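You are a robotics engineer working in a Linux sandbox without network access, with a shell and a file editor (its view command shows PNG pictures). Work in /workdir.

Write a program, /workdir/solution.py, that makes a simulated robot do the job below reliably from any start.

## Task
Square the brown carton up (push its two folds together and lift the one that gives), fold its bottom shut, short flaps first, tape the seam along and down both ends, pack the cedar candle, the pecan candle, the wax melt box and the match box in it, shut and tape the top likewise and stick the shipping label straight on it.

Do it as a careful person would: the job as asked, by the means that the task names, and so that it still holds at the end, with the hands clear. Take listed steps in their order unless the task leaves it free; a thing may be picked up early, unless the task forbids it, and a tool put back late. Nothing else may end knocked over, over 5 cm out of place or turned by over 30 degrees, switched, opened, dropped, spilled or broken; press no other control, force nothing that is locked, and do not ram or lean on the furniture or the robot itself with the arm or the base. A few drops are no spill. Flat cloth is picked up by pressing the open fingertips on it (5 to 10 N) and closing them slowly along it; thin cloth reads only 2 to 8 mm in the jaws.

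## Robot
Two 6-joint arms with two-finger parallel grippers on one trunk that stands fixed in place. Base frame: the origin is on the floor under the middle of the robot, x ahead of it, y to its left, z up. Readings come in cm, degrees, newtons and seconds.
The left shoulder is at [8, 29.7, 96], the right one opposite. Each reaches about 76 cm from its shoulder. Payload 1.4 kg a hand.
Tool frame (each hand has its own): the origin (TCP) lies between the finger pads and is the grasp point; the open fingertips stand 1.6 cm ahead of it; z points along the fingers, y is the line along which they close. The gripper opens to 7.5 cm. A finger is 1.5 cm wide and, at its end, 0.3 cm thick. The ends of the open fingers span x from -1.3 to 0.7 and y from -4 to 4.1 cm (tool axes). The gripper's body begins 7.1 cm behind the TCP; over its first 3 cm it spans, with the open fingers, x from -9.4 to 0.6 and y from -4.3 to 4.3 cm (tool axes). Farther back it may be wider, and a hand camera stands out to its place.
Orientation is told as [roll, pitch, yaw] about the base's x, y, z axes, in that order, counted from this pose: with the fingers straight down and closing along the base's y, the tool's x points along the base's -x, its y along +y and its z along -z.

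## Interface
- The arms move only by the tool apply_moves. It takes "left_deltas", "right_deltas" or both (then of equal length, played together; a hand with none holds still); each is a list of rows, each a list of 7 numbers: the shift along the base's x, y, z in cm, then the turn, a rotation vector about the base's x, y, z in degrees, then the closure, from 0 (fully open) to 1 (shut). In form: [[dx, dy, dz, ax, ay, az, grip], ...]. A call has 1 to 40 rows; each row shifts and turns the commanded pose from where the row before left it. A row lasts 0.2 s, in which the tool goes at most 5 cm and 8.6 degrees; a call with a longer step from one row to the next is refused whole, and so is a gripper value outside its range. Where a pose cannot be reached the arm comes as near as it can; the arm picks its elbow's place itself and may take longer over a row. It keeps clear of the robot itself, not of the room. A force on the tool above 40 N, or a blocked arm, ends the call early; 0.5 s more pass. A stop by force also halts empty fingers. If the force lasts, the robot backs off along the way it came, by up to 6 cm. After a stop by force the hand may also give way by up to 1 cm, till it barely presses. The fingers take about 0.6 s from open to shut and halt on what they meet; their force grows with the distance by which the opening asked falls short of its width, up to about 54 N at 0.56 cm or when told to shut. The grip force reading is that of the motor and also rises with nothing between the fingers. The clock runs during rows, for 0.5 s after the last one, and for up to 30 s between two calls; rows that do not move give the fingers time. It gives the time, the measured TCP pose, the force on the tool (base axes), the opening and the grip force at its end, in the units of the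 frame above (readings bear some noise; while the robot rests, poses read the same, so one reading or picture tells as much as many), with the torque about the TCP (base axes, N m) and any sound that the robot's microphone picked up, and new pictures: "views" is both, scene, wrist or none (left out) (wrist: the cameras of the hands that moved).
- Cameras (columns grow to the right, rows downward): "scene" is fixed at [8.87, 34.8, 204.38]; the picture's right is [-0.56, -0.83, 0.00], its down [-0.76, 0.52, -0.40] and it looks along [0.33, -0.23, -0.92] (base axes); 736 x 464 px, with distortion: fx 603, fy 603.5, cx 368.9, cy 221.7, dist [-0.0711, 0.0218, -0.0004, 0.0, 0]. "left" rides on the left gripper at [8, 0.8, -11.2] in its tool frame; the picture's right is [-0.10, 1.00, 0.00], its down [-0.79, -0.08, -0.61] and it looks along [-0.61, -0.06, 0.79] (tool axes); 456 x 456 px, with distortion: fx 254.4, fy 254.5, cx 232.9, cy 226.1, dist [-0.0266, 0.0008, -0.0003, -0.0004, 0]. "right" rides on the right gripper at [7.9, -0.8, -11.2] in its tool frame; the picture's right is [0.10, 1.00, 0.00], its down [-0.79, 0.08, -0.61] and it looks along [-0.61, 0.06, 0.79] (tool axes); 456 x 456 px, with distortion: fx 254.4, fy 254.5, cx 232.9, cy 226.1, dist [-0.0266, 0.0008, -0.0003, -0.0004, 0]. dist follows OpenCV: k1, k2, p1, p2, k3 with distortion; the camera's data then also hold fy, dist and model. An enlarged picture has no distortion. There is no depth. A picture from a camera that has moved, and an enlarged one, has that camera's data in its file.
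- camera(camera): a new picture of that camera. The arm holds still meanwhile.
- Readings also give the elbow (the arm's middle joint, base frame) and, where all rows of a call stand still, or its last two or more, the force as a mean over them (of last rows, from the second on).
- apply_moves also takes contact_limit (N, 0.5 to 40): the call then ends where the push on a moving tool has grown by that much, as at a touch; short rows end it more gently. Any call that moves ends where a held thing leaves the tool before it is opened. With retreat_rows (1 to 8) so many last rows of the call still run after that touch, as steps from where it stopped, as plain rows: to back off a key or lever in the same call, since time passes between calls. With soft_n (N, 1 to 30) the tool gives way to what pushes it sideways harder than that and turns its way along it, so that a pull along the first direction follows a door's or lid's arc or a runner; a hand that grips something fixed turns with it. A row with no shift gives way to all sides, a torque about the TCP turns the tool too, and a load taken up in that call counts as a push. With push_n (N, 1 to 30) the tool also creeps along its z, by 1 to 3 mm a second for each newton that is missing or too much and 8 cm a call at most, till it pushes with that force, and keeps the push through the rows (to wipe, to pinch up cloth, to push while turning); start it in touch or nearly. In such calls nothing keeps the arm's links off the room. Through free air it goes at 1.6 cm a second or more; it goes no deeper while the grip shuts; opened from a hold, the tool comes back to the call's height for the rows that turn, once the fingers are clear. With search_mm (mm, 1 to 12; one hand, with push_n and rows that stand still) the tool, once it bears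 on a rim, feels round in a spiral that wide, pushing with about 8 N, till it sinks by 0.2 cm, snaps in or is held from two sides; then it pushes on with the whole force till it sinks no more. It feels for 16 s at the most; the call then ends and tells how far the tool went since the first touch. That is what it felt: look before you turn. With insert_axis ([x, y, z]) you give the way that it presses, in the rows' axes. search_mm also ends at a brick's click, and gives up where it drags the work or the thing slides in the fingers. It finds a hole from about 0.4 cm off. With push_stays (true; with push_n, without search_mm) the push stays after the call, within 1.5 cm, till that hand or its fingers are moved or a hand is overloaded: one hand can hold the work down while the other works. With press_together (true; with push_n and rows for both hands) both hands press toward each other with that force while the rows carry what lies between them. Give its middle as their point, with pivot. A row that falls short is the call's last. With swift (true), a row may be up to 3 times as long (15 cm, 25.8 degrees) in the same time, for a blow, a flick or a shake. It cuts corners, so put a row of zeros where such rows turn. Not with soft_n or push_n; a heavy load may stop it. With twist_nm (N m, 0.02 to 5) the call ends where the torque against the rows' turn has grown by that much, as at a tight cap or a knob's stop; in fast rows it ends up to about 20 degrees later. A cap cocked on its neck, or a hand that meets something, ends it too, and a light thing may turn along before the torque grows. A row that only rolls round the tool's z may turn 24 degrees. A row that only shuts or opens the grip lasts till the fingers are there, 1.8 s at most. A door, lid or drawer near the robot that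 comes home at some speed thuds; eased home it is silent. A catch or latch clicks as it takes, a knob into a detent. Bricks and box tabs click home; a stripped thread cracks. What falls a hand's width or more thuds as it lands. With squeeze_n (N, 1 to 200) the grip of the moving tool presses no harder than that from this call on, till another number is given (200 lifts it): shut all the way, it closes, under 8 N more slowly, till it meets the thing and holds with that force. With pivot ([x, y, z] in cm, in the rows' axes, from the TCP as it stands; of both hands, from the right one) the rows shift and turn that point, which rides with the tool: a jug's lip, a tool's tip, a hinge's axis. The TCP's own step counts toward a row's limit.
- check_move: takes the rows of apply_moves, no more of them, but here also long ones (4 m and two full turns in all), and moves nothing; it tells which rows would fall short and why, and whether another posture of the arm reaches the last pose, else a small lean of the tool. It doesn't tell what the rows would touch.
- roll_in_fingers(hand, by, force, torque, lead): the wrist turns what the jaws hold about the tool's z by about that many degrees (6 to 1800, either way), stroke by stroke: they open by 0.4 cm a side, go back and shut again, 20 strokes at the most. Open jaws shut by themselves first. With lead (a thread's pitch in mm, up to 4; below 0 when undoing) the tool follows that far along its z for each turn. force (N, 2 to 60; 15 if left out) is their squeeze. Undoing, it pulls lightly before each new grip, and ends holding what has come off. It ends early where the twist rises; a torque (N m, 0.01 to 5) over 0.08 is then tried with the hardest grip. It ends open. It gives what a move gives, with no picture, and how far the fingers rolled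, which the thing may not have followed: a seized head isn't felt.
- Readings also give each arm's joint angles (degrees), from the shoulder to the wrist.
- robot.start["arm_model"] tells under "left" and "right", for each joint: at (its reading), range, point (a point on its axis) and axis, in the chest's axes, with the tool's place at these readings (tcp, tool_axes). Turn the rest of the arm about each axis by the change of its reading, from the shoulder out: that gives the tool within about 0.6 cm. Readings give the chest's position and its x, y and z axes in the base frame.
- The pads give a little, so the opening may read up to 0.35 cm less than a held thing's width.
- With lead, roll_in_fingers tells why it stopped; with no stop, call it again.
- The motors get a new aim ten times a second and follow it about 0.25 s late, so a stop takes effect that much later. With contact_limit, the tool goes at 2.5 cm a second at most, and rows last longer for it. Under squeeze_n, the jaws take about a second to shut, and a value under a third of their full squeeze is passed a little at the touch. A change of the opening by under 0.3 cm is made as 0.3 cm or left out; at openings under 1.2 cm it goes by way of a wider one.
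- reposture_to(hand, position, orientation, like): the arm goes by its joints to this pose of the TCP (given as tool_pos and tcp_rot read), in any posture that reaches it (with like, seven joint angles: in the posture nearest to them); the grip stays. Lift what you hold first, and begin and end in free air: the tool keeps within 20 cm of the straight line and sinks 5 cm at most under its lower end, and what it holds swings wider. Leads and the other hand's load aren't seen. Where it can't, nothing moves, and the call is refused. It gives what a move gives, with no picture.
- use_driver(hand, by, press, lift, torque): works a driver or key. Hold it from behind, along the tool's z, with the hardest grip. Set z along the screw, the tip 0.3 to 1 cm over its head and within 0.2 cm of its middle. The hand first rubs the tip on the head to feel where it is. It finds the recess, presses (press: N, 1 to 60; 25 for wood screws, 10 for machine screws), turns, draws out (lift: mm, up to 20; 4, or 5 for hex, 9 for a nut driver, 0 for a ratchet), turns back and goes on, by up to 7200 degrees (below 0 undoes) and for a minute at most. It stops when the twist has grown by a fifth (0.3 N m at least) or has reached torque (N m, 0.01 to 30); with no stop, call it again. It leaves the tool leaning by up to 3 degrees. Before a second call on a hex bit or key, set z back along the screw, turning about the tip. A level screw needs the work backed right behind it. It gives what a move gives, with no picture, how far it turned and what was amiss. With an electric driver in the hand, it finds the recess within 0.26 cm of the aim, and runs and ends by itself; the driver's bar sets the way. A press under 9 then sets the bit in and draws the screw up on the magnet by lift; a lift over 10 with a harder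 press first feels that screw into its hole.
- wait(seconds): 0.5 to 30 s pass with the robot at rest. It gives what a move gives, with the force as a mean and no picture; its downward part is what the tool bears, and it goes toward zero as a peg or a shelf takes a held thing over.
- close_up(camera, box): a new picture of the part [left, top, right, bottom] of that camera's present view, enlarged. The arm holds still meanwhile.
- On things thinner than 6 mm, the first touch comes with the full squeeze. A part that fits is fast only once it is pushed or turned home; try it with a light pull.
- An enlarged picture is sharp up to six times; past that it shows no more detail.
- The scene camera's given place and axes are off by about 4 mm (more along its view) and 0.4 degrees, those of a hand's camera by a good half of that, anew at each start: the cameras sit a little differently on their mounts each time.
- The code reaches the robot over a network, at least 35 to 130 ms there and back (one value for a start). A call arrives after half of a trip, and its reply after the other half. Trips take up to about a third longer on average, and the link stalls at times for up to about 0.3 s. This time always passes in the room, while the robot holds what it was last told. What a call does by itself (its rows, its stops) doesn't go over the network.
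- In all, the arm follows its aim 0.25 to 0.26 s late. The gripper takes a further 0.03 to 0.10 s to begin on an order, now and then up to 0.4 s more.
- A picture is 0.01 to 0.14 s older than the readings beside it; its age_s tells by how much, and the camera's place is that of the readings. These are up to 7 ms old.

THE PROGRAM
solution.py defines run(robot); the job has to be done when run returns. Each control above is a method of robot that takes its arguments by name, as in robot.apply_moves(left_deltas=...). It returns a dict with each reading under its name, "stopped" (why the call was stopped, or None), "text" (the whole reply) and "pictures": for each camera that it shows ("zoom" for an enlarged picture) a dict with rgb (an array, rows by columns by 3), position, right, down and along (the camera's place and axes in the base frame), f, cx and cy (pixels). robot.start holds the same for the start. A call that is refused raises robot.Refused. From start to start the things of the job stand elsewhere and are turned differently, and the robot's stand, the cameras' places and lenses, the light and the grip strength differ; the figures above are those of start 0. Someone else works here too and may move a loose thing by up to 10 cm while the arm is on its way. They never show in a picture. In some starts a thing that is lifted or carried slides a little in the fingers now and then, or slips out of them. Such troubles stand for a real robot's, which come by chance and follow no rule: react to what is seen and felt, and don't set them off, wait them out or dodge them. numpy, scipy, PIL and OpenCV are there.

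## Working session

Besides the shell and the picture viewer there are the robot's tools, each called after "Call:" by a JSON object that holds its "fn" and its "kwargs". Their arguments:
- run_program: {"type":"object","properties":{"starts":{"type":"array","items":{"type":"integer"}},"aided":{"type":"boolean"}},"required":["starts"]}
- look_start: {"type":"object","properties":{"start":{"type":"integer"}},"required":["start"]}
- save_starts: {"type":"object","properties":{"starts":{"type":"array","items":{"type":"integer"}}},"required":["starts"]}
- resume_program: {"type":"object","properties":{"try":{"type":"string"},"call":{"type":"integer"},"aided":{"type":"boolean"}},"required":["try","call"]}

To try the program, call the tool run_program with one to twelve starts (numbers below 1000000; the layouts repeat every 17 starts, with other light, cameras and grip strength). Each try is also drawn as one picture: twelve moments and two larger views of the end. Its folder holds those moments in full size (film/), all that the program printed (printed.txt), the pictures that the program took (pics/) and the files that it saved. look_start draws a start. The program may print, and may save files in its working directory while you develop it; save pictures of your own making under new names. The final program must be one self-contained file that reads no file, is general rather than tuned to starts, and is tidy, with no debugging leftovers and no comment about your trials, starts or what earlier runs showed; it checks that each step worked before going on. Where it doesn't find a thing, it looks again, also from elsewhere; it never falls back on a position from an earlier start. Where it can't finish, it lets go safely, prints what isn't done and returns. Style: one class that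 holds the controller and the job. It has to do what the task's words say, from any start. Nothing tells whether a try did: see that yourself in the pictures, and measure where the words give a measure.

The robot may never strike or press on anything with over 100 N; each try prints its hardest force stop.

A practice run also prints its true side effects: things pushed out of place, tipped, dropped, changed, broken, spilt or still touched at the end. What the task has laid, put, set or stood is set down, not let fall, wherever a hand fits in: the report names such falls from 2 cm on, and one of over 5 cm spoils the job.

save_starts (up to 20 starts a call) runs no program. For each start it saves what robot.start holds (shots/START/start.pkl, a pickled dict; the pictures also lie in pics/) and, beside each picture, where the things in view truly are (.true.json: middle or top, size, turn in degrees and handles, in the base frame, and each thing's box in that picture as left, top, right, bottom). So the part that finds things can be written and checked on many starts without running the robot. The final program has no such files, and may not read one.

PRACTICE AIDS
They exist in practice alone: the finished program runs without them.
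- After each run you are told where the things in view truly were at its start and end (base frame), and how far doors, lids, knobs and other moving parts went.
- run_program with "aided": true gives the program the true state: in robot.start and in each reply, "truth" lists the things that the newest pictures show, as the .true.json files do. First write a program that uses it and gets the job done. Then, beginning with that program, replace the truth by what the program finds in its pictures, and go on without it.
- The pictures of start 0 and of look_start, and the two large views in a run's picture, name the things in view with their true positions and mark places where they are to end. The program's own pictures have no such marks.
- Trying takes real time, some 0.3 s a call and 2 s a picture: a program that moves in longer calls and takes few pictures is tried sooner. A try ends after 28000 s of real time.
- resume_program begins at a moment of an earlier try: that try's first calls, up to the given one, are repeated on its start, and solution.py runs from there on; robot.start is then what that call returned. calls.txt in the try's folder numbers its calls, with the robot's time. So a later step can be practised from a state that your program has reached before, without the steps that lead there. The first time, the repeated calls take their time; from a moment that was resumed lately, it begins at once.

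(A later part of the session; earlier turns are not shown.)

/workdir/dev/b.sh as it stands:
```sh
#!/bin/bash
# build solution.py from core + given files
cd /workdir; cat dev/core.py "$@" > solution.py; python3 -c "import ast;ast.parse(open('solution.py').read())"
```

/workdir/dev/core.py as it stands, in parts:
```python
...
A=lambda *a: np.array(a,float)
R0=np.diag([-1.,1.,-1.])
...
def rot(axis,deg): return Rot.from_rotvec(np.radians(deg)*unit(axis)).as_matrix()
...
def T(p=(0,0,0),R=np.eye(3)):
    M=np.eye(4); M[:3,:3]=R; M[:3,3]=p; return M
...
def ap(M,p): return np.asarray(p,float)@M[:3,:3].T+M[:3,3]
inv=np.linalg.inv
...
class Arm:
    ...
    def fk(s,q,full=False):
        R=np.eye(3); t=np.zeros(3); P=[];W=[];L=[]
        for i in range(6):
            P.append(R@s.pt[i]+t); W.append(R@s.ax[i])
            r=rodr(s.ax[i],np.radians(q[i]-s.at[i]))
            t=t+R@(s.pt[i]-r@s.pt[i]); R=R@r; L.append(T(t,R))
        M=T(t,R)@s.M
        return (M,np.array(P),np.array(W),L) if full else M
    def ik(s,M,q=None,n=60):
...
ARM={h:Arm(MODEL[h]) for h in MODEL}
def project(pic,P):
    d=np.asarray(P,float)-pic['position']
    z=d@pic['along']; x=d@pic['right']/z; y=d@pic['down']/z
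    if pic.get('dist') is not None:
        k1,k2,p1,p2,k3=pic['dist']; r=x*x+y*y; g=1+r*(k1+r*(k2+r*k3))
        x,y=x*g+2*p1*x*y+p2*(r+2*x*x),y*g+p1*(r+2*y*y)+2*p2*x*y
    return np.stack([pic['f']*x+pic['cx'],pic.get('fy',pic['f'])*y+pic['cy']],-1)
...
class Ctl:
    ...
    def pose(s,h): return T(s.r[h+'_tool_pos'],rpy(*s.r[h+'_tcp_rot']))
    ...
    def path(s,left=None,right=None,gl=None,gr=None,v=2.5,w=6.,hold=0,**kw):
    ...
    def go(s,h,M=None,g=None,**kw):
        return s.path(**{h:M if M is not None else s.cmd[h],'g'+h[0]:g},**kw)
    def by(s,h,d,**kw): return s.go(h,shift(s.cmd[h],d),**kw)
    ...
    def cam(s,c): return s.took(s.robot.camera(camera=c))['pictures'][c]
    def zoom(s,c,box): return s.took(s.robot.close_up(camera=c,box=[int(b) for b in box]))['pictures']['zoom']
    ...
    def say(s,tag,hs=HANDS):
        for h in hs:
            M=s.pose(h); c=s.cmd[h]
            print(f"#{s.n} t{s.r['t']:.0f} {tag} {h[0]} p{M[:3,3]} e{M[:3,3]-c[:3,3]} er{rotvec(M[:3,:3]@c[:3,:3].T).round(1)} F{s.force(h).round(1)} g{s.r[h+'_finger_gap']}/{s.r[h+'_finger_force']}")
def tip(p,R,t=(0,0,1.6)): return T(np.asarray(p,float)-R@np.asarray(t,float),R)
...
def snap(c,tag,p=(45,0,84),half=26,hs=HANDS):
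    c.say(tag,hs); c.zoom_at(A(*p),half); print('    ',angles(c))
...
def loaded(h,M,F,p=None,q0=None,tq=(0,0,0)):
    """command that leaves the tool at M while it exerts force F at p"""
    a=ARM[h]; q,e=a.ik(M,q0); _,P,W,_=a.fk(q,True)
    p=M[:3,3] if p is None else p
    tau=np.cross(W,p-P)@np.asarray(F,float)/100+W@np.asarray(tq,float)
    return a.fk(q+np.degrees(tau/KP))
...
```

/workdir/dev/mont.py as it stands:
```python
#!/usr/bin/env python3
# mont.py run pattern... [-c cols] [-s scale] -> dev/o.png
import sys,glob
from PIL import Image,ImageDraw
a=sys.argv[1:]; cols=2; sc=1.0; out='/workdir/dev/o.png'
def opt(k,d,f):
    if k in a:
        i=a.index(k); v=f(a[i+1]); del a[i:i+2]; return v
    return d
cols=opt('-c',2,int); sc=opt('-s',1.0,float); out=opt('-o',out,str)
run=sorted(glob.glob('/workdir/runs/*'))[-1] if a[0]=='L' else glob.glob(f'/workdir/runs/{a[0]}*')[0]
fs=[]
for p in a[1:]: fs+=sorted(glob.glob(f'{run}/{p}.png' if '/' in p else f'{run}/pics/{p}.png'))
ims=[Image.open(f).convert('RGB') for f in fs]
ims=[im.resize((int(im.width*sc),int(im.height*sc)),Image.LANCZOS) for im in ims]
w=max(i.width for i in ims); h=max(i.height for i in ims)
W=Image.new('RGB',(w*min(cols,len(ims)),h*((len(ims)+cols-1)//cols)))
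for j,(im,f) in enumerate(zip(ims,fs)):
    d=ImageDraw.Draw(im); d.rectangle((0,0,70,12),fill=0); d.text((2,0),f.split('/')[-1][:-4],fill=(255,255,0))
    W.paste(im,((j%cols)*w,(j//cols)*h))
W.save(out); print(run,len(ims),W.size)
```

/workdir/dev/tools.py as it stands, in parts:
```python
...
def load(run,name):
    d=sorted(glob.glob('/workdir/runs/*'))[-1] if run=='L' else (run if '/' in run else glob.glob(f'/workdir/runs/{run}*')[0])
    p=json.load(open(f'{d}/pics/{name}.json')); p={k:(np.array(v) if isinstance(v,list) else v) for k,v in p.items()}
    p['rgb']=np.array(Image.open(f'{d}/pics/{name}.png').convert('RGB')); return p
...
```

Call:
{"fn": "run_program", "kwargs": {"starts": [0], "aided": true}}

```text
start 0: the program ran to its end; ended at 22 s after 20 calls; force stops 0; side effects: order carton is still touched; order carton back is still touched; picture: runs/006_start0/film.png
truly, at the start (base frame, cm): brown carton middle [46.5, 7.2, 76.2], turned -90.0 degrees; cedar candle middle [57.5, 34.5, 78.3], turned -90.0 degrees; brown carton inside top [42.0, 7.2, 83.6], turned -90.0 degrees; pecan candle middle [49.7, 25.5, 78.3], turned -90.0 degrees; wax melt box middle [57.7, 25.5, 77.8], turned -90.0 degrees; match box middle [49.5, 34.6, 77.5], turned -90.0 degrees; shipping label middle [50.9, -29.5, 83.5], turned -90.0 degrees; brown carton back bottom flap middle [37.7, -7.3, 77.1], turned to 0.0 degrees (shut 90.0, open 0.0); brown carton front bottom flap middle [37.7, 7.2, 76.2], turned to 0.0 degrees (shut 90.0, open 0.0); brown carton left bottom flap middle [38.1, 10.5, 76.8], turned to 0.0 degrees (shut 90.0, open 0.0); brown carton back wall middle [46.5, -7.3, 77.1], turned to 178.0 degrees (shut 90.0, open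 0.0); brown carton left wall middle [46.5, 10.5, 76.8], turned to 2.0 degrees (shut 90.0, open 0.0); order tray middle [53.5, 30.0, 76.6], turned -90.0 degrees; brown carton back top flap middle [55.3, -7.3, 77.1], turned to 0.0 degrees (shut 90.0, open 0.0); brown carton left top flap middle [54.9, 10.5, 76.8], turned to 0.0 degrees (shut 90.0, open 0.0); brown carton front top flap middle [55.3, 7.2, 76.2], turned to 0.0 degrees (shut 90.0, open 0.0)
truly, at the end (base frame, cm): brown carton middle [46.4, 7.1, 76.2], turned -91.0 degrees; cedar candle middle [57.5, 34.5, 78.3], turned -90.0 degrees; brown carton inside top [41.9, 7.2, 83.6], turned -91.0 degrees; pecan candle middle [49.7, 25.5, 78.3], turned -90.0 degrees; wax melt box middle [57.7, 25.5, 77.8], turned -90.0 degrees; match box middle [49.5, 34.6, 77.5], turned -90.0 degrees; shipping label middle [50.9, -29.5, 83.5], turned -90.0 degrees; brown carton left wall middle [46.4, 10.4, 76.8], turned to 2.0 degrees (shut 90.0, open 0.0); brown carton right wall middle [46.1, -10.7, 76.4], turned to 2.0 degrees (shut 90.0, open 0.0); brown carton left bottom flap middle [38.1, 10.5, 76.8], turned to 0.0 degrees (shut 90.0, open 0.0); brown carton back wall middle [46.1, -7.4, 77.1], turned to 178.0 degrees (shut 90.0, open 0.0); brown carton right bottom flap middle [37.7, -10.5, 76.4], turned to -0.0 degrees (shut 90.0, open 0.0); brown carton left top flap middle [54.8, 10.2, 76.8], turned to 0.0 degrees (shut 90.0, open 0.0); brown carton front bottom flap middle [37.6, 7.2, 76.2], turned to -0.0 degrees (shut 90.0, open 0.0); label feeder middle [53.5, -29.5, 79.7], turned -90.0 degrees; brown carton back bottom flap middle [37.4, -7.3, 77.1], turned to 0.0 degrees (shut 90.0, open 0.0)
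truly, parts that move: brown carton back bottom flap turns from 90 (shut) to 0 (open) degrees: 0 at the start, 0 to 0 on the way, 0 at the end; brown carton front bottom flap turns from 90 (shut) to 0 (open) degrees: 0 at the start, 0 to 0 on the way, -0 at the end; brown carton left bottom flap turns from 90 (shut) to 0 (open) degrees: 0 at the start, 0 to 0 on the way, 0 at the end; brown carton back wall turns from 90 (shut) to 0 (open) degrees: 178 at the start, 178 to 178 on the way, 178 at the end; brown carton left wall turns from 90 (shut) to 0 (open) degrees: 2 at the start, 2 to 2 on the way, 2 at the end; brown carton back top flap turns from 90 (shut) to 0 (open) degrees: 0 at the start, 0 to 0 on the way, 0 at the end; brown carton left top flap turns from 90 (shut) to 0 (open) degrees: 0 at the start, 0 to 0 on the way, 0 at the end; brown carton front top flap turns from 90 (shut) to 0 (open) degrees: 0 at the start, 0 to 0 on the way, 0 at the end
#3 down |l tip[46.8 19 76.3] r[-20 -15 5] F[-0 -0 1] g0.0 |r tip[46.9 -19.5 77.1] r[15 -11 -3] F[-2 -0 5] g0.0
#4 F4 |l tip[46.5 17.5 76.4] r[-22 -14 5] F[2 4 2] g0.0 |r tip[46.6 -17.5 76.7] r[17 -10 -2] F[-1 -4 2] g0.0
     bbf=0 brown[46.6, 7.0, 76.3]y-90t0 btf=0 bw=178 fbf=0 lbf=0 ltf=0 lw=2
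#7 F10 |l tip[46.4 17.3 76.3] r[-22 -14 5] F[-2 10 1] g0.0 |r tip[46.6 -17.3 76.7] r[18 -10 -3] F[-3 -9 1] g0.0
     bbf=0 brown[46.6, 7.0, 76.2]y-90t0 btf=0 bw=178 fbf=0 lbf=0 ltf=0 lw=2
#9 F10 |l tip[46.4 17.3 76.4] r[-22 -14 5] F[-2 7 0] g0.0 |r tip[46.1 -17.4 77.1] r[17 -9 -2] F[-1 -8 -2] g0.0
     bbf=0 brown[46.4, 6.9, 76.3]y-91t0 btf=0 bw=178 fbf=0 lbf=0 ltf=0 lw=2
#11 F15 |l tip[46.2 17.1 76.3] r[-22 -14 5] F[-1 14 1] g0.0 |r tip[46.2 -17.2 77.6] r[18 -9 -2] F[2 -14 -2] g0.0
     bbf=0 brown[46.4, 6.9, 76.4]y-91t1 btf=0 bw=178 fbf=0 lbf=0 ltf=0 lw=2
#13 F20 |l tip[46.2 17 76.3] r[-23 -14 5] F[0 17 2] g0.0 |r tip[46.2 -17 77.6] r[18 -9 -2] F[2 -18 -1] g0.0
     bbf=0 brown[46.4, 6.9, 76.4]y-91t1 btf=0 bw=178 fbf=0 lbf=0 ltf=0 lw=2
#15 F25 |l tip[46.2 16.8 76.3] r[-23 -14 4] F[-0 22 2] g0.0 |r tip[46.3 -16.8 77.8] r[18 -9 -2] F[-0 -22 -2] g0.0
     bbf=0 brown[46.4, 6.9, 76.4]y-91t1 btf=0 bw=178 fbf=0 lbf=0 ltf=0 lw=2
#17 F30 |l tip[46.1 16.7 76.3] r[-23 -14 4] F[-1 26 2] g0.0 |r tip[46.3 -16.6 77.9] r[18 -9 -2] F[2 -27 -0] g0.0
     bbf=0 brown[46.4, 6.9, 76.4]y-91t1 btf=0 bw=178 fbf=0 lbf=0 ltf=0 lw=2
  STOP stopped in row 5 (right hand): the arm was blocked (hand on something outside); the commanded pose is now the measured one []
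#19 F33 |l tip[46.1 18.1 75.9] r[-18 -14 3] F[-1 3 2] g0.0 |r tip[45.9 -17.9 77.3] r[14 -9 -1] F[1 -0 -0] g0.0
     bbf=0 brown[46.4, 6.9, 76.2]y-91t0 btf=0 bw=178 fbf=-0 lbf=0 ltf=0 lw=2
```

```bash
cd /workdir; cat > dev/e3.py <<'E'
def wzoom(c,h,p,half):
    pic=c.cam(h); u=project(pic,p); k=half*pic['f']/((p-pic['position'])@pic['along'])
    print(h,u,k)
    return c.zoom(h,[max(0,u[0]-k),max(0,u[1]-k),min(455,u[0]+k),min(455,u[1]+k)])
def run(robot):
    c=Ctl(robot)
    R=rot(Y,-42)@R0
    c.path(left=tip((41,15,88),R),right=tip((41,-16,88),R))
    c.path(left=tip((41,15,79.5),R),right=tip((41,-16,79.5),R))
    c.say('a')
    wzoom(c,'left',A(34.5,16.5,76.5),3); wzoom(c,'right',A(34.5,-16.5,76.5),3)
    c.path(left=tip((47,3,80),R),right=tip((41,-25,90),R))
    wzoom(c,'left',A(34.5,1,76.5),5)
    c.path(left=tip((47,15,90),R))
    R=rot(X,-35)@rot(Z,-90)@R0
    c.path(left=tip((39,12,88),R)); c.path(left=tip((39,12,80),R))
    wzoom(c,'left',A(40,17.7,76.5),4)
    R=rot(X,35)@rot(Z,90)@R0
    c.path(left=tip((39,22,90),R0),right=tip((39,-12,88),R)); c.path(right=tip((39,-11,80),R))
    wzoom(c,'right',A(40,-17.7,76.5),4)
E
dev/b.sh dev/e3.py
```

```text
(no output)
```

Call:
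{"fn": "run_program", "kwargs": {"starts": [0]}}

```text
start 0: the program ran to its end; ended at 19 s after 18 calls; force stops 0; side effects: none; picture: runs/007_start0/film.png
truly, at the start (base frame, cm): brown carton middle [46.5, 7.2, 76.2], turned -90.0 degrees; cedar candle middle [57.5, 34.5, 78.3], turned -90.0 degrees; brown carton inside top [42.0, 7.2, 83.6], turned -90.0 degrees; pecan candle middle [49.7, 25.5, 78.3], turned -90.0 degrees; wax melt box middle [57.7, 25.5, 77.8], turned -90.0 degrees; match box middle [49.5, 34.6, 77.5], turned -90.0 degrees; shipping label middle [50.9, -29.5, 83.5], turned -90.0 degrees; brown carton back bottom flap middle [37.7, -7.3, 77.1], turned to 0.0 degrees (shut 90.0, open 0.0); brown carton front bottom flap middle [37.7, 7.2, 76.2], turned to 0.0 degrees (shut 90.0, open 0.0); brown carton left bottom flap middle [38.1, 10.5, 76.8], turned to 0.0 degrees (shut 90.0, open 0.0); brown carton back wall middle [46.5, -7.3, 77.1], turned to 178.0 degrees (shut 90.0, open 0.0); brown carton left wall middle [46.5, 10.5, 76.8], turned to 2.0 degrees (shut 90.0, open 0.0); order tray middle [53.5, 30.0, 76.6], turned -90.0 degrees; brown carton back top flap middle [55.3, -7.3, 77.1], turned to 0.0 degrees (shut 90.0, open 0.0); brown carton left top flap middle [54.9, 10.5, 76.8], turned to 0.0 degrees (shut 90.0, open 0.0); brown carton front top flap middle [55.3, 7.2, 76.2], turned to 0.0 degrees (shut 90.0, open 0.0)
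truly, at the end (base frame, cm): brown carton middle [46.5, 7.2, 76.2], turned -90.0 degrees; cedar candle middle [57.5, 34.5, 78.3], turned -90.0 degrees; brown carton inside top [42.0, 7.2, 83.6], turned -90.0 degrees; pecan candle middle [49.7, 25.5, 78.3], turned -90.0 degrees; wax melt box middle [57.7, 25.5, 77.8], turned -90.0 degrees; match box middle [49.5, 34.6, 77.5], turned -90.0 degrees; shipping label middle [50.9, -29.5, 83.5], turned -90.0 degrees; brown carton right bottom flap middle [38.1, -10.6, 76.4], turned to -0.0 degrees (shut 90.0, open 0.0); brown carton back bottom flap middle [37.7, -7.3, 77.1], turned to 0.0 degrees (shut 90.0, open 0.0); brown carton right wall middle [46.5, -10.6, 76.4], turned to 2.0 degrees (shut 90.0, open 0.0); brown carton back wall middle [46.5, -7.3, 77.1], turned to 178.0 degrees (shut 90.0, open 0.0); brown carton back top flap middle [55.3, -7.3, 77.1], turned to 0.0 degrees (shut 90.0, open 0.0); brown carton left bottom flap middle [38.1, 10.5, 76.8], turned to 0.0 degrees (shut 90.0, open 0.0); brown carton left wall middle [46.5, 10.5, 76.8], turned to 2.0 degrees (shut 90.0, open 0.0); brown carton front bottom flap middle [37.7, 7.2, 76.2], turned to 0.0 degrees (shut 90.0, open 0.0); label feeder middle [53.5, -29.5, 79.7], turned -90.0 degrees
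truly, parts that move: brown carton back bottom flap turns from 90 (shut) to 0 (open) degrees: 0 at the start, 0 to 0 on the way, 0 at the end; brown carton front bottom flap turns from 90 (shut) to 0 (open) degrees: 0 at the start, 0 to 0 on the way, 0 at the end; brown carton left bottom flap turns from 90 (shut) to 0 (open) degrees: 0 at the start, 0 to 0 on the way, 0 at the end; brown carton back wall turns from 90 (shut) to 0 (open) degrees: 178 at the start, 178 to 178 on the way, 178 at the end; brown carton left wall turns from 90 (shut) to 0 (open) degrees: 2 at the start, 2 to 2 on the way, 2 at the end; brown carton back top flap turns from 90 (shut) to 0 (open) degrees: 0 at the start, 0 to 0 on the way, 0 at the end; brown carton left top flap turns from 90 (shut) to 0 (open) degrees: 0 at the start, 0 to 0 on the way, 0 at the end; brown carton front top flap turns from 90 (shut) to 0 (open) degrees: 0 at the start, 0 to 0 on the way, 0 at the end
#2 a |l tip[41.2 15 80 ] r[-0 -42 -0] F[1 0 2] g7.5 |r tip[41.2 -15.7 79.9] r[1 -42 -1] F[-1 0 2] g7.5
left [255.93  53.43] 85.46558699919709
right [224.14  55.87] 84.68386078958599
left [  26.96 -229.06] 353.3627802316858
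left [234.49  62.15] 93.81827374560696
right [233.45  37.68] 102.93535708129708
```

```bash
cd /workdir; dev/mont.py L '*zoom' -c 3 -s 1
```

```text
/workdir/runs/007_start0 5 (1368, 912)
```

View /workdir/dev/o.png

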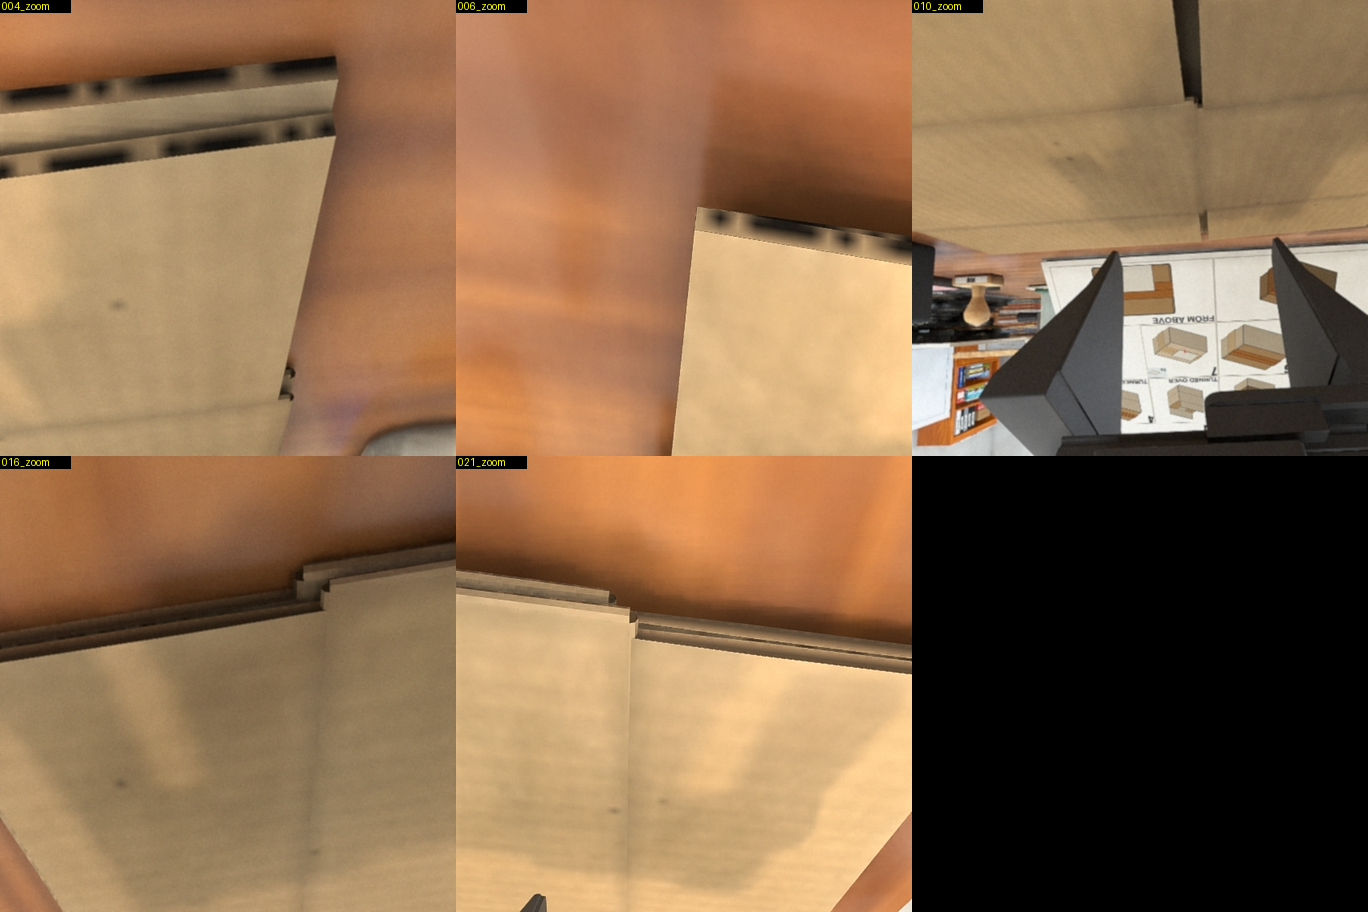

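```bash
cd /workdir; cat > dev/e3.py <<'E'
def run(robot):
    c=Ctl(robot)
    RL=rot(X,-20)@rot(Z,85)@R0; RR=rot(X,20)@rot(Z,-85)@R0
    x=45; t=(0.6,0,1.6)
    c.path(left=tip((x,19,85),RL),right=tip((x,-19.5,88),RR),gl=1,gr=1)
    c.path(left=tip((x,18.7,78),RL,t),right=tip((x,-19,78),RR,t),v=2)
    c.path(left=tip((x,18.7,75.7),RL,t),right=tip((x,-19,75.7),RR,t),v=.5,hold=2); c.say('down')
    pl=A(x,17.6,75.8)
    for z in (75.8,76.4,76.7,77.0,77.3,77.6):
        pr=A(x,-17.6,z)
        c.path(left=loaded('left',tip(pl,RL,t),(0,0,-2),pl),right=tip(pr-Y,RR,t),v=1.5,w=4,hold=2); c.say('free',['right'])
        for F in (8,20):
            ok=c.path(left=loaded('left',tip(pl,RL,t),(0,-F,-2),pl),right=loaded('right',tip(pr,RR,t),(0,F,0),pr),v=.7,w=2,hold=2)
        snap(c,f'z{z}')
        if not ok or c.truth['brown carton left wall']['now']>10: break
    print(c.r['text'])
E
dev/b.sh dev/e3.py
```

```text
(no output)
```

Call:
{"fn": "run_program", "kwargs": {"starts": [0], "aided": true}}

```text
start 0: the program ran to its end; ended at 36 s after 20 calls; force stops 1, the hardest at 53 N; side effects: order label feed is still touched; picture: runs/008_start0/film.png
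truly, at the start (base frame, cm): brown carton middle [46.5, 7.2, 76.2], turned -90.0 degrees; cedar candle middle [57.5, 34.5, 78.3], turned -90.0 degrees; brown carton inside top [42.0, 7.2, 83.6], turned -90.0 degrees; pecan candle middle [49.7, 25.5, 78.3], turned -90.0 degrees; wax melt box middle [57.7, 25.5, 77.8], turned -90.0 degrees; match box middle [49.5, 34.6, 77.5], turned -90.0 degrees; shipping label middle [50.9, -29.5, 83.5], turned -90.0 degrees; brown carton back bottom flap middle [37.7, -7.3, 77.1], turned to 0.0 degrees (shut 90.0, open 0.0); brown carton front bottom flap middle [37.7, 7.2, 76.2], turned to 0.0 degrees (shut 90.0, open 0.0); brown carton left bottom flap middle [38.1, 10.5, 76.8], turned to 0.0 degrees (shut 90.0, open 0.0); brown carton back wall middle [46.5, -7.3, 77.1], turned to 178.0 degrees (shut 90.0, open 0.0); brown carton left wall middle [46.5, 10.5, 76.8], turned to 2.0 degrees (shut 90.0, open 0.0); order tray middle [53.5, 30.0, 76.6], turned -90.0 degrees; brown carton back top flap middle [55.3, -7.3, 77.1], turned to 0.0 degrees (shut 90.0, open 0.0); brown carton left top flap middle [54.9, 10.5, 76.8], turned to 0.0 degrees (shut 90.0, open 0.0); brown carton front top flap middle [55.3, 7.2, 76.2], turned to 0.0 degrees (shut 90.0, open 0.0)
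truly, at the end (base frame, cm): brown carton middle [47.0, 8.0, 76.2], turned -91.0 degrees; cedar candle middle [56.8, 33.7, 78.3], turned -86.0 degrees; brown carton inside top [42.5, 8.1, 83.6], turned -91.0 degrees; pecan candle middle [50.4, 22.2, 78.3], turned -80.0 degrees; wax melt box middle [57.7, 24.7, 77.8], turned -86.0 degrees; match box middle [48.8, 33.2, 77.5], turned -86.0 degrees; shipping label middle [50.9, -29.5, 83.5], turned -90.0 degrees; brown carton left wall middle [47.0, 11.3, 76.8], turned to 2.0 degrees (shut 90.0, open 0.0); brown carton left bottom flap middle [38.7, 11.4, 76.8], turned to 0.0 degrees (shut 90.0, open 0.0); brown carton front bottom flap middle [38.2, 8.2, 76.2], turned to 0.0 degrees (shut 90.0, open 0.0); brown carton back wall middle [46.7, -6.5, 77.1], turned to 178.0 degrees (shut 90.0, open 0.0); brown carton left top flap middle [55.4, 11.1, 76.8], turned to 0.0 degrees (shut 90.0, open 0.0); brown carton back bottom flap middle [37.9, -6.3, 77.1], turned to 0.0 degrees (shut 90.0, open 0.0); brown carton front top flap middle [55.7, 7.8, 76.2], turned to 0.0 degrees (shut 90.0, open 0.0); brown carton back top flap middle [55.5, -6.6, 77.1], turned to 0.0 degrees (shut 90.0, open 0.0); label feeder middle [53.5, -29.5, 79.7], turned -90.0 degrees
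truly, parts that move: brown carton back bottom flap turns from 90 (shut) to 0 (open) degrees: 0 at the start, 0 to 0 on the way, 0 at the end; brown carton front bottom flap turns from 90 (shut) to 0 (open) degrees: 0 at the start, 0 to 0 on the way, 0 at the end; brown carton left bottom flap turns from 90 (shut) to 0 (open) degrees: 0 at the start, 0 to 0 on the way, 0 at the end; brown carton back wall turns from 90 (shut) to 0 (open) degrees: 178 at the start, 178 to 178 on the way, 178 at the end; brown carton left wall turns from 90 (shut) to 0 (open) degrees: 2 at the start, 2 to 2 on the way, 2 at the end; brown carton back top flap turns from 90 (shut) to 0 (open) degrees: 0 at the start, 0 to 0 on the way, 0 at the end; brown carton left top flap turns from 90 (shut) to 0 (open) degrees: 0 at the start, 0 to 0 on the way, 0 at the end; brown carton front top flap turns from 90 (shut) to 0 (open) degrees: 0 at the start, 0 to 0 on the way, 0 at the end
#3 down |l tip[45.5 19.2 76.9] r[-3 20 84] F[-2 -0 6] g0.0 |r tip[45.5 -19.2 80.7] r[3 22 -85] F[-8 -3 24] g0.0
#4 free |r tip[45.5 -19.2 80.7] r[3 22 -85] F[-6 -5 25] g0.0
#6 z75.8 |l tip[43.6 10.5 79.3] r[-4 36 78] F[-0 -0 0] g0.0 |r tip[46 -16.1 81.3] r[4 26 -85] F[-6 -16 22] g0.0
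     bbf=0 brown[46.5, 6.9, 76.2]y-90t0 btf=0 bw=178 fbf=0 ftf=0 lbf=0 ltf=0 lw=2
#9 free |r tip[46.1 -17.2 81 ] r[4 24 -85] F[-4 5 20] g0.0
#11 z76.4 |l tip[43.4 10.6 79 ] r[-3 35 78] F[0 1 1] g0.0 |r tip[45.8 -14.1 82.1] r[6 29 -82] F[-4 -10 17] g0.0
     bbf=0 brown[46.7, 7.6, 76.2]y-90t0 btf=0 bw=178 fbf=0 ftf=0 lbf=0 ltf=0 lw=2
#13 free |r tip[46 -15.1 81.9] r[6 28 -82] F[-1 9 18] g0.0
#15 z76.7 |l tip[43.6 10.5 79.1] r[-4 36 78] F[-0 1 1] g0.0 |r tip[45.8 -13.8 82.3] r[6 30 -81] F[-2 -11 18] g0.0
     bbf=0 brown[46.8, 7.9, 76.2]y-91t0 btf=0 bw=178 fbf=0 ftf=0 lbf=0 ltf=0 lw=2
#17 free |r tip[45.9 -14.9 82 ] r[6 28 -82] F[-3 8 16] g0.0
  STOP stopped in row 10 (right hand): the force on the tool passed its limit at 53 N (the readings are from after the stop); the commanded pose is now the measured one []
#19 z77.0 |l tip[43.6 10.5 79 ] r[-3 36 78] F[-0 -0 0] g0.0 |r tip[45.7 -13.1 82.8] r[6 31 -80] F[-0 -0 2] g0.0
     bbf=0 brown[47.0, 8.0, 76.2]y-91t0 btf=0 bw=178 fbf=0 ftf=0 lbf=0 ltf=0 lw=2
t: 36.0
left_tool_pos: [43.69, 11.44, 80.3]
left_tcp_rot: [-3.5, 35.5, 78.4]
left_wrist_force: [-0.4, -0.5, 0.4]
left_mean force: [-0.56, 0.26, -0.17]
left_wrist_torque: [-0.04, 0.01, -0.01]
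left_finger_gap: 0.0
left_finger_force: 39.6
left_joint angles: [7.9, 43.9, 0.0, 100.3, 34.1, 54.4, 87.9]
left_elbow: [26.08, 27.18, 115.01]
right_tool_pos: [45.65, -13.97, 84.12]
right_tcp_rot: [6.4, 31.3, -80.2]
right_wrist_force: [-0.3, -0.4, 2.4]
right_mean force: [-3.92, -8.74, 15.57]
right_wrist_torque: [-0.33, -0.01, 0.03]
right_finger_gap: 0.0
right_finger_force: 0.1
right_joint angles: [5.1, 37.8, 0.0, 98.3, 39.2, 58.4, 88.4]
right_elbow: [24.09, -28.4, 116.79]
left joints allow a turn about the tool's z of: [210.0, -20.0]
right joints allow a turn about the tool's z of: [20.0, -210.0]
chest position: [0.01, -0.01, 95.99]
chest axes: [[1.0, 0.0001, 0.0], [-0.0001, 1.0, 0.0], [0.0, 0.0, 1.0]]
stops so far: 1, the hardest at 53 N
stopped in row 10 (right hand): the force on the tool passed its limit at 53 N (the readings are from after the stop); the commanded pose is now the measured one
```

```bash
cd /workdir/dev; for g in egl osmesa; do MUJOCO_GL=$g python3 -c "
import mujoco
m=mujoco.MjModel.from_xml_string('<mujoco><worldbody><geom size=\"1\"/></worldbody></mujoco>');d=mujoco.MjData(m)
r=mujoco.Renderer(m,100,100);r.update_scene(d);print('ok',r.render().shape)" 2>&1 | tail -1; done
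python3 - <<'E'
from tools import *
rows={j:[] for j in range(6)}
for f in glob.glob('/workdir/runs/*/log.pkl'):
    for h,cmd,q,F,tq,M in pickle.load(open(f,'rb')):
        a=ARM[h]; qc,e=a.ik(cmd,q); qm,_=a.ik(M,q); Fk,P,W,_=a.fk(q,True)
        tau=np.cross(W,Fk[:3,3]-P)@F/100+W@tq
        if e<.05:
            for j in range(6): rows[j].append((np.radians(qm[j]-qc[j]),tau[j]))
for j in range(6):
    d=np.array(rows[j]); k=np.polyfit(d[:,0],d[:,1],1); print(j,k,np.std(np.polyval(k,d[:,0])-d[:,1]),np.abs(d).max(0))
# desk frame: stand offsets and gaps
for i in range(17):
    Tt={}
    for c in ['scene','left','right']:
        for t in json.load(open(f'/workdir/shots/{i}/pics/000_{c}.true.json'))['things']: Tt[t['name']]=t
    t=Tt['brown carton inside']; a=t['yaw']+90; R=rot(Z,a); c=A(*t['top'])+R@A(4.5,0,0)
    L=c+R@A(0,10.5,0); Rr=c+R@A(0,-25,0)
    l=Tt['shipping label']; Rl=rot(Z,l['yaw']+90); f=A(*l['centre'])+Rl@A(2.6,0,0)
    d=np.maximum(np.abs((Rr-f)@Rl)[:2]-[6,6],0)
    its=[Tt[n] for n in('cedar candle','pecan candle','wax melt box','match box')]
    tc=np.mean([x['centre'] for x in its],0); Rt=rot(Z,its[0]['yaw']); e=np.maximum(np.abs((L-tc)@Rt)[:2]-[9.5,8.5],0)
    print(i,'yaw',a,'L',L[:2],'R',Rr[:2],'feeder gap %.1f'%np.linalg.norm(d),'tray gap %.1f'%np.linalg.norm(e),'item gap %.1f'%(min(np.linalg.norm((L-x['centre'])[:2]) for x in its)-2.7),'tray',tc[:2],'feeder',f[:2],l['yaw']+90)
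E
```

```text
AttributeError: 'NoneType' object has no attribute 'eglQueryString'
AttributeError: 'NoneType' object has no attribute 'glGetError'
0 [75.79 -0.08] 0.35044488394117623 [ 0.14 11.05]
1 [75.91  0.06] 0.6652325193594243 [0.1  8.69]
2 [79.73 -0.03] 0.5171202136329024 [0.04 3.7 ]
3 [10.27 -0.  ] 0.24101080496370988 [0.13 1.59]
4 [ 9.7  -0.02] 0.19319507654796947 [0.46 4.57]
5 [ 9.45 -0.02] 0.0603339644516404 [0.12 1.18]
0 yaw 0.0 L [46.5 17.7] R [ 46.5 -17.8] feeder gap 5.8 tray gap 2.8 item gap 5.7 tray [53.6  30.02] feeder [ 53.5 -29.5] 0.0
1 yaw 0.0 L [36.5 12.7] R [ 36.5 -22.8] feeder gap 5.8 tray gap 2.8 item gap 5.7 tray [43.6  25.02] feeder [ 43.5 -34.5] 0.0
2 yaw -12.0 L [54.28 13.43] R [ 46.9  -21.29] feeder gap 4.9 tray gap 2.7 item gap 5.0 tray [59.25 25.68] feeder [ 56.99 -29.33] -5.0
3 yaw -5.0 L [48.3  21.17] R [ 45.2 -14.2] feeder gap 7.1 tray gap 5.5 item gap 9.4 tray [58.65 35.88] feeder [ 56.23 -24.18] -13.0
4 yaw -9.0 L [50.79 21.67] R [ 45.23 -13.4 ] feeder gap 5.1 tray gap 3.9 item gap 6.2 tray [53.6  35.02] feeder [ 51.19 -23.97] 5.0
5 yaw -2.0 L [46.56 13.54] R [ 45.32 -21.94] feeder gap 8.0 tray gap 3.5 item gap 7.6 tray [58.   25.03] feeder [ 51.6  -37.12] -28.0
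6 yaw 3.0 L [36.84 16.72] R [ 38.7  -18.73] feeder gap 4.9 tray gap 3.9 item gap 7.6 tray [46.25 29.88] feeder [ 47.85 -26.  ] 30.0
7 yaw 18.0 L [34.84 16.08] R [ 45.81 -17.69] feeder gap 8.2 tray gap 6.9 item gap 10.9 tray [48.6  30.02] feeder [ 43.03 -32.92] 13.0
8 yaw -7.0 L [40.35 10.17] R [ 36.02 -25.06] feeder gap 4.1 tray gap 3.1 item gap 5.7 tray [34.77 23.1 ] feeder [ 36.76 -35.95] -19.0
9 yaw -12.0 L [38.68 16.83] R [ 31.3  -17.89] feeder gap 9.5 tray gap 3.7 item gap 6.1 tray [41.5  30.03] feeder [ 41.64 -31.64] -26.0
10 yaw 4.0 L [48.16 13.99] R [ 50.63 -21.43] feeder gap 2.5 tray gap 4.6 item gap 6.3 tray [55.5 26.1] feeder [ 53.5  -29.76] 3.0
11 yaw 9.0 L [37.5  10.47] R [ 43.06 -24.59] feeder gap 1.1 tray gap 6.0 item gap 10.0 tray [49.1  25.17] feeder [ 43.6  -32.38] 28.0
12 yaw 11.0 L [41.21 21.17] R [ 47.99 -13.68] feeder gap 2.9 tray gap 7.7 item gap 9.8 tray [46.98 36.35] feeder [ 50.01 -22.43] 22.0
13 yaw 9.0 L [36.9  19.27] R [ 42.46 -15.79] feeder gap 5.0 tray gap 7.3 item gap 11.2 tray [46.27 36.83] feeder [ 47.41 -25.83] 15.0
14 yaw 4.0 L [37.26 11.19] R [ 39.73 -24.23] feeder gap 3.4 tray gap 3.0 item gap 5.3 tray [34.7  24.18] feeder [ 36.69 -33.48] -4.0
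15 yaw 24.0 L [38.44 10.62] R [ 52.88 -21.81] feeder gap 5.3 tray gap 6.3 item gap 8.8 tray [45.2  26.18] feeder [ 49.47 -33.79] 9.0
16 yaw 0.0 L [46.5 27.7] R [46.5 -7.8] feeder gap 5.8 tray gap 2.8 item gap 5.7 tray [53.6  40.02] feeder [ 53.5 -19.5] 0.0
```

```bash
cd /workdir; cat > dev/e3.py <<'E'
def run(robot):
    c=Ctl(robot)
    C=T((38.0,6.0,76),rot(Z,18)); Rc=C[:3,:3]; u=Rc[:,1]
    P=lambda v,y,z: ap(C,(v,y,z))
    lw=lambda: c.truth['brown carton left wall']['now']
    RL=Rc@rot(X,-22)@rot(Y,-10)@R0; RR=Rc@rot(X,22)@rot(Y,-10)@R0
    c.path(left=tip(P(0,13,10),RL),right=tip(P(0,-27.5,12),RR),gl=1,gr=1)
    for gL,gR in ((0.0,1.5),(0.0,2.2),(1.2,1.5),(1.2,1.2),(1.2,2.8)):
        tl=(0,-gL/2-.3,1.6); tr=(0,gR/2+.3,1.6)
        hl=(gL+.6)*.37-.3; hr=(gR+.6)*.37-.3
        c.path(left=tip(P(0,11.8,hl+1),RL,tl),right=tip(P(0,-26.3,hr+1),RR,tr),gl=1-gL/7.5,gr=1-gR/7.5,v=2,hold=3)
        pl=P(0,10.3,hl); pr=P(0,-24.8,hr)
        c.path(left=loaded('left',tip(pl+u,RL,tl),(0,0,-3),pl),right=loaded('right',tip(pr-u,RR,tr),(0,0,-3),pr),v=.5,hold=1)
        for F in (5,27):
            ok=c.path(left=loaded('left',tip(pl,RL,tl),-F*u-3*Z,pl),right=loaded('right',tip(pr,RR,tr),F*u-3*Z,pr),v=.7,w=2,hold=2)
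        ok=c.path(right=loaded('right',tip(pr+.7*Z,RR,tr),F*u+2*Z,pr),v=.7,w=2,hold=2)
        snap(c,f'g{gL} {gR}',(40,0,80))
        if not ok or lw()>10: break
E
dev/b.sh dev/e3.py
```

```text
(no output)
```

Call:
{"fn": "run_program", "kwargs": {"starts": [7], "aided": true}}

```text
start 7: the program ran to its end; ended at 67 s after 32 calls; force stops 0; side effects: order tray was pushed out of place; picture: runs/009_start7/film.png
truly, at the start (base frame, cm): brown carton middle [38.0, 6.0, 76.2], turned -72.0 degrees; cedar candle middle [52.5, 34.5, 78.3], turned -90.0 degrees; brown carton inside top [33.8, 4.7, 83.6], turned -72.0 degrees; pecan candle middle [44.7, 25.5, 78.3], turned -90.0 degrees; wax melt box middle [52.7, 25.5, 77.8], turned -90.0 degrees; match box middle [44.5, 34.6, 77.5], turned -90.0 degrees; shipping label middle [40.5, -33.5, 83.5], turned -77.0 degrees; brown carton front bottom flap middle [29.7, 3.3, 76.2], turned to 0.0 degrees (shut 90.0, open 0.0); brown carton back bottom flap middle [34.2, -10.4, 77.1], turned to 0.0 degrees (shut 90.0, open 0.0); brown carton left bottom flap middle [29.1, 6.6, 76.8], turned to 0.0 degrees (shut 90.0, open 0.0); brown carton back wall middle [42.5, -7.8, 77.1], turned to 178.0 degrees (shut 90.0, open 0.0); brown carton left wall middle [37.0, 9.1, 76.8], turned to 2.0 degrees (shut 90.0, open 0.0); teal t-shirt middle [39.1, 68.9, 79.1], its own corners (two of the hem, then the upper outer ends) [[35.9, 67.8, 76.9], [38.5, 67.1, 76.1], [44.9, 60.3, 76.1], [36.4, 78.9, 76.2]], the middle of its top edge [43.5, 70.6, 76.2], 21% lying open; brown carton front top flap middle [46.4, 8.7, 76.2], turned to 0.0 degrees (shut 90.0, open 0.0); brown carton left top flap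 middle [45.0, 11.7, 76.8], turned to 0.0 degrees (shut 90.0, open 0.0); brown carton back top flap middle [50.8, -5.1, 77.1], turned to 0.0 degrees (shut 90.0, open 0.0)
truly, at the end (base frame, cm): brown carton middle [37.8, 11.2, 76.2], turned -92.0 degrees; cedar candle middle [55.3, 39.3, 78.3], turned -98.0 degrees; brown carton inside top [33.4, 11.4, 83.6], turned -92.0 degrees; pecan candle middle [46.3, 31.5, 78.3], turned -98.0 degrees; wax melt box middle [54.2, 30.4, 77.8], turned -98.0 degrees; match box middle [47.4, 40.6, 77.5], turned -98.0 degrees; shipping label middle [40.5, -33.5, 83.5], turned -78.0 degrees; brown carton right wall middle [37.1, -6.5, 76.4], turned to 2.0 degrees (shut 90.0, open 0.0); brown carton back wall middle [37.2, -3.2, 77.1], turned to 178.0 degrees (shut 90.0, open 0.0); brown carton right top flap middle [45.5, -6.8, 76.4], turned to 0.3 degrees (shut 90.0, open 0.0); brown carton back top flap middle [46.0, -3.6, 77.1], turned to 0.1 degrees (shut 90.0, open 0.0); brown carton left wall middle [38.0, 14.5, 76.8], turned to 2.0 degrees (shut 90.0, open 0.0); brown carton right bottom flap middle [28.7, -6.2, 76.4], turned to 0.1 degrees (shut 90.0, open 0.0); brown carton back bottom flap middle [28.5, -2.9, 77.1], turned to 0.1 degrees (shut 90.0, open 0.0); brown carton front top flap middle [46.6, 10.9, 76.2], turned to 0.0 degrees (shut 90.0, open 0.0); brown carton left top flap middle [46.3, 14.2, 76.8], turned to 0.1 degrees (shut 90.0, open 0.0)
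truly, parts that move: brown carton front bottom flap turns from 90 (shut) to 0 (open) degrees: 0 at the start, 0 to 0 on the way, 0 at the end; brown carton back bottom flap turns from 90 (shut) to 0 (open) degrees: 0 at the start, 0 to 0.1 on the way, 0.1 at the end; brown carton left bottom flap turns from 90 (shut) to 0 (open) degrees: 0 at the start, 0 to 0.1 on the way, 0.1 at the end; brown carton back wall turns from 90 (shut) to 0 (open) degrees: 178 at the start, 178 to 178 on the way, 178 at the end; brown carton left wall turns from 90 (shut) to 0 (open) degrees: 2 at the start, 2 to 2 on the way, 2 at the end; brown carton front top flap turns from 90 (shut) to 0 (open) degrees: 0 at the start, -0.1 to 0 on the way, 0 at the end; brown carton left top flap turns from 90 (shut) to 0 (open) degrees: 0 at the start, 0 to 0.1 on the way, 0.1 at the end; brown carton back top flap turns from 90 (shut) to 0 (open) degrees: 0 at the start, 0 to 0.1 on the way, 0.1 at the end
#6 g0.0 1.5 |l tip[39.8 6.1 84 ] r[-51 -15 18] F[-0 0 0] g0.0 |r tip[37.7 -7.9 80.6] r[48 4 16] F[-1 -2 -1] g1.5
     bbf=0 brown[35.4, 16.3, 77.1]y-91t5 btf=0 bw=178 fbf=0 ftf=-0 lbf=0 ltf=0 lw=2
#13 g0.0 2.2 |l tip[39.7 6 84 ] r[-51 -15 18] F[-1 1 1] g0.0 |r tip[38.2 -7.5 81 ] r[50 3 16] F[1 0 -2] g2.2
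     bbf=0 brown[36.2, 14.8, 76.2]y-92t0 btf=0 bw=178 fbf=0 ftf=0 lbf=0 ltf=0 lw=2
#19 g1.2 1.5 |l tip[39.6 6.8 83.8] r[-50 -15 18] F[-0 1 -1] g1.2 |r tip[37.9 -7.1 81 ] r[50 3 16] F[-1 0 -1] g1.5
     bbf=0 brown[36.9, 13.1, 76.2]y-92t0 btf=0 bw=178 fbf=0 ftf=0 lbf=0 ltf=0 lw=2
#25 g1.2 1.2 |l tip[39.4 6.8 83.9] r[-50 -15 17] F[-2 -0 1] g1.2 |r tip[37.9 -6.9 81 ] r[50 3 16] F[-0 -1 -2] g1.2
     bbf=0 brown[37.5, 12.0, 76.2]y-92t0 btf=0 bw=178 fbf=0 ftf=0 lbf=0 ltf=0 lw=2
#31 g1.2 2.8 |l tip[39.5 6.9 83.9] r[-50 -15 17] F[-1 1 0] g1.2 |r tip[38.2 -7.5 81.3] r[50 3 15] F[-0 -0 -1] g2.8
     bbf=0 brown[37.8, 11.2, 76.2]y-92t0 btf=0 bw=178 fbf=0 ftf=0 lbf=0 ltf=0 lw=2
```

```bash
cd /workdir; cat >> dev/core.py <<'E'
def wzoom(c,h,p,half):
    pic=c.cam(h); u=project(pic,p); k=half*pic['f']/((p-pic['position'])@pic['along'])
    return c.zoom(h,[max(0,u[0]-k),max(0,u[1]-k),min(455,u[0]+k),min(455,u[1]+k)])
def at(c,h,t=(0,0,1.6)): return ap(c.pose(h),t)
def servo(c,h,M,n=2,**kw):
    for i in range(n):
        e=M[:3,3]-c.pose(h)[:3,3]
        if i==0: c.go(h,M,hold=1,**kw)
        else: c.by(h,e,hold=1,v=.5)
E
cat > dev/e3.py <<'E'
def run(robot):
    c=Ctl(robot)
    C=T((36.5,6.6,76),rot(Z,-12)); Rc=C[:3,:3]; u=Rc[:,1]
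    P=lambda v,y,z: ap(C,(v,y,z)); Q=lambda p: ap(inv(C),p)
    RL=Rc@rot(Y,-20)@rot(Z,-90)@R0; RR=Rc@rot(X,52)@R0
    tl=(0,-.3,1.6); tr=(0,-3.75,1.6)
    c.path(left=tip(P(-13.5,-1,10),RL),right=tip(P(0,-27,12),RR,tr),gl=1,gr=0)
    c.path(left=tip(P(-13.5,-1,-1.3),RL),right=tip(P(0,-27,-1.3),RR,tr),v=1.5,hold=2); c.say('touch')
    zl=Q(at(c,'left'))[2]; zr=Q(at(c,'right',tr))[2]; print(zl,zr)
    c.path(right=tip(P(0,-24.2,zr-.5),RR,tr),v=.5,hold=1)
    servo(c,'left',tip(P(-13.5,-1,zl+.9),RL)); c.say('up',['left'])
    c.by('left',Rc@A(1.7,0,0),v=.4,hold=1); c.say('fw',['left']); wzoom(c,'left',at(c,'left'),3)
    c.by('left',A(0,0,-2.2),v=.5,hold=1); c.say('dn',['left']); wzoom(c,'left',at(c,'left'),3)
    wzoom(c,'right',at(c,'right',tr),3)
    for z in (1,2,3,4,5):
        c.path(right=tip(P(0,-24.2+z*z/29,zr+z),RR,tr),v=.5,hold=1); snap(c,f'z{z}',(35,0,80))
    c.path(right=tip(P(0,-28,zr+z),RR,tr),v=1.5,hold=5); snap(c,f'rel',(35,0,80))
E
dev/b.sh dev/e3.py
```

```text
(no output)
```

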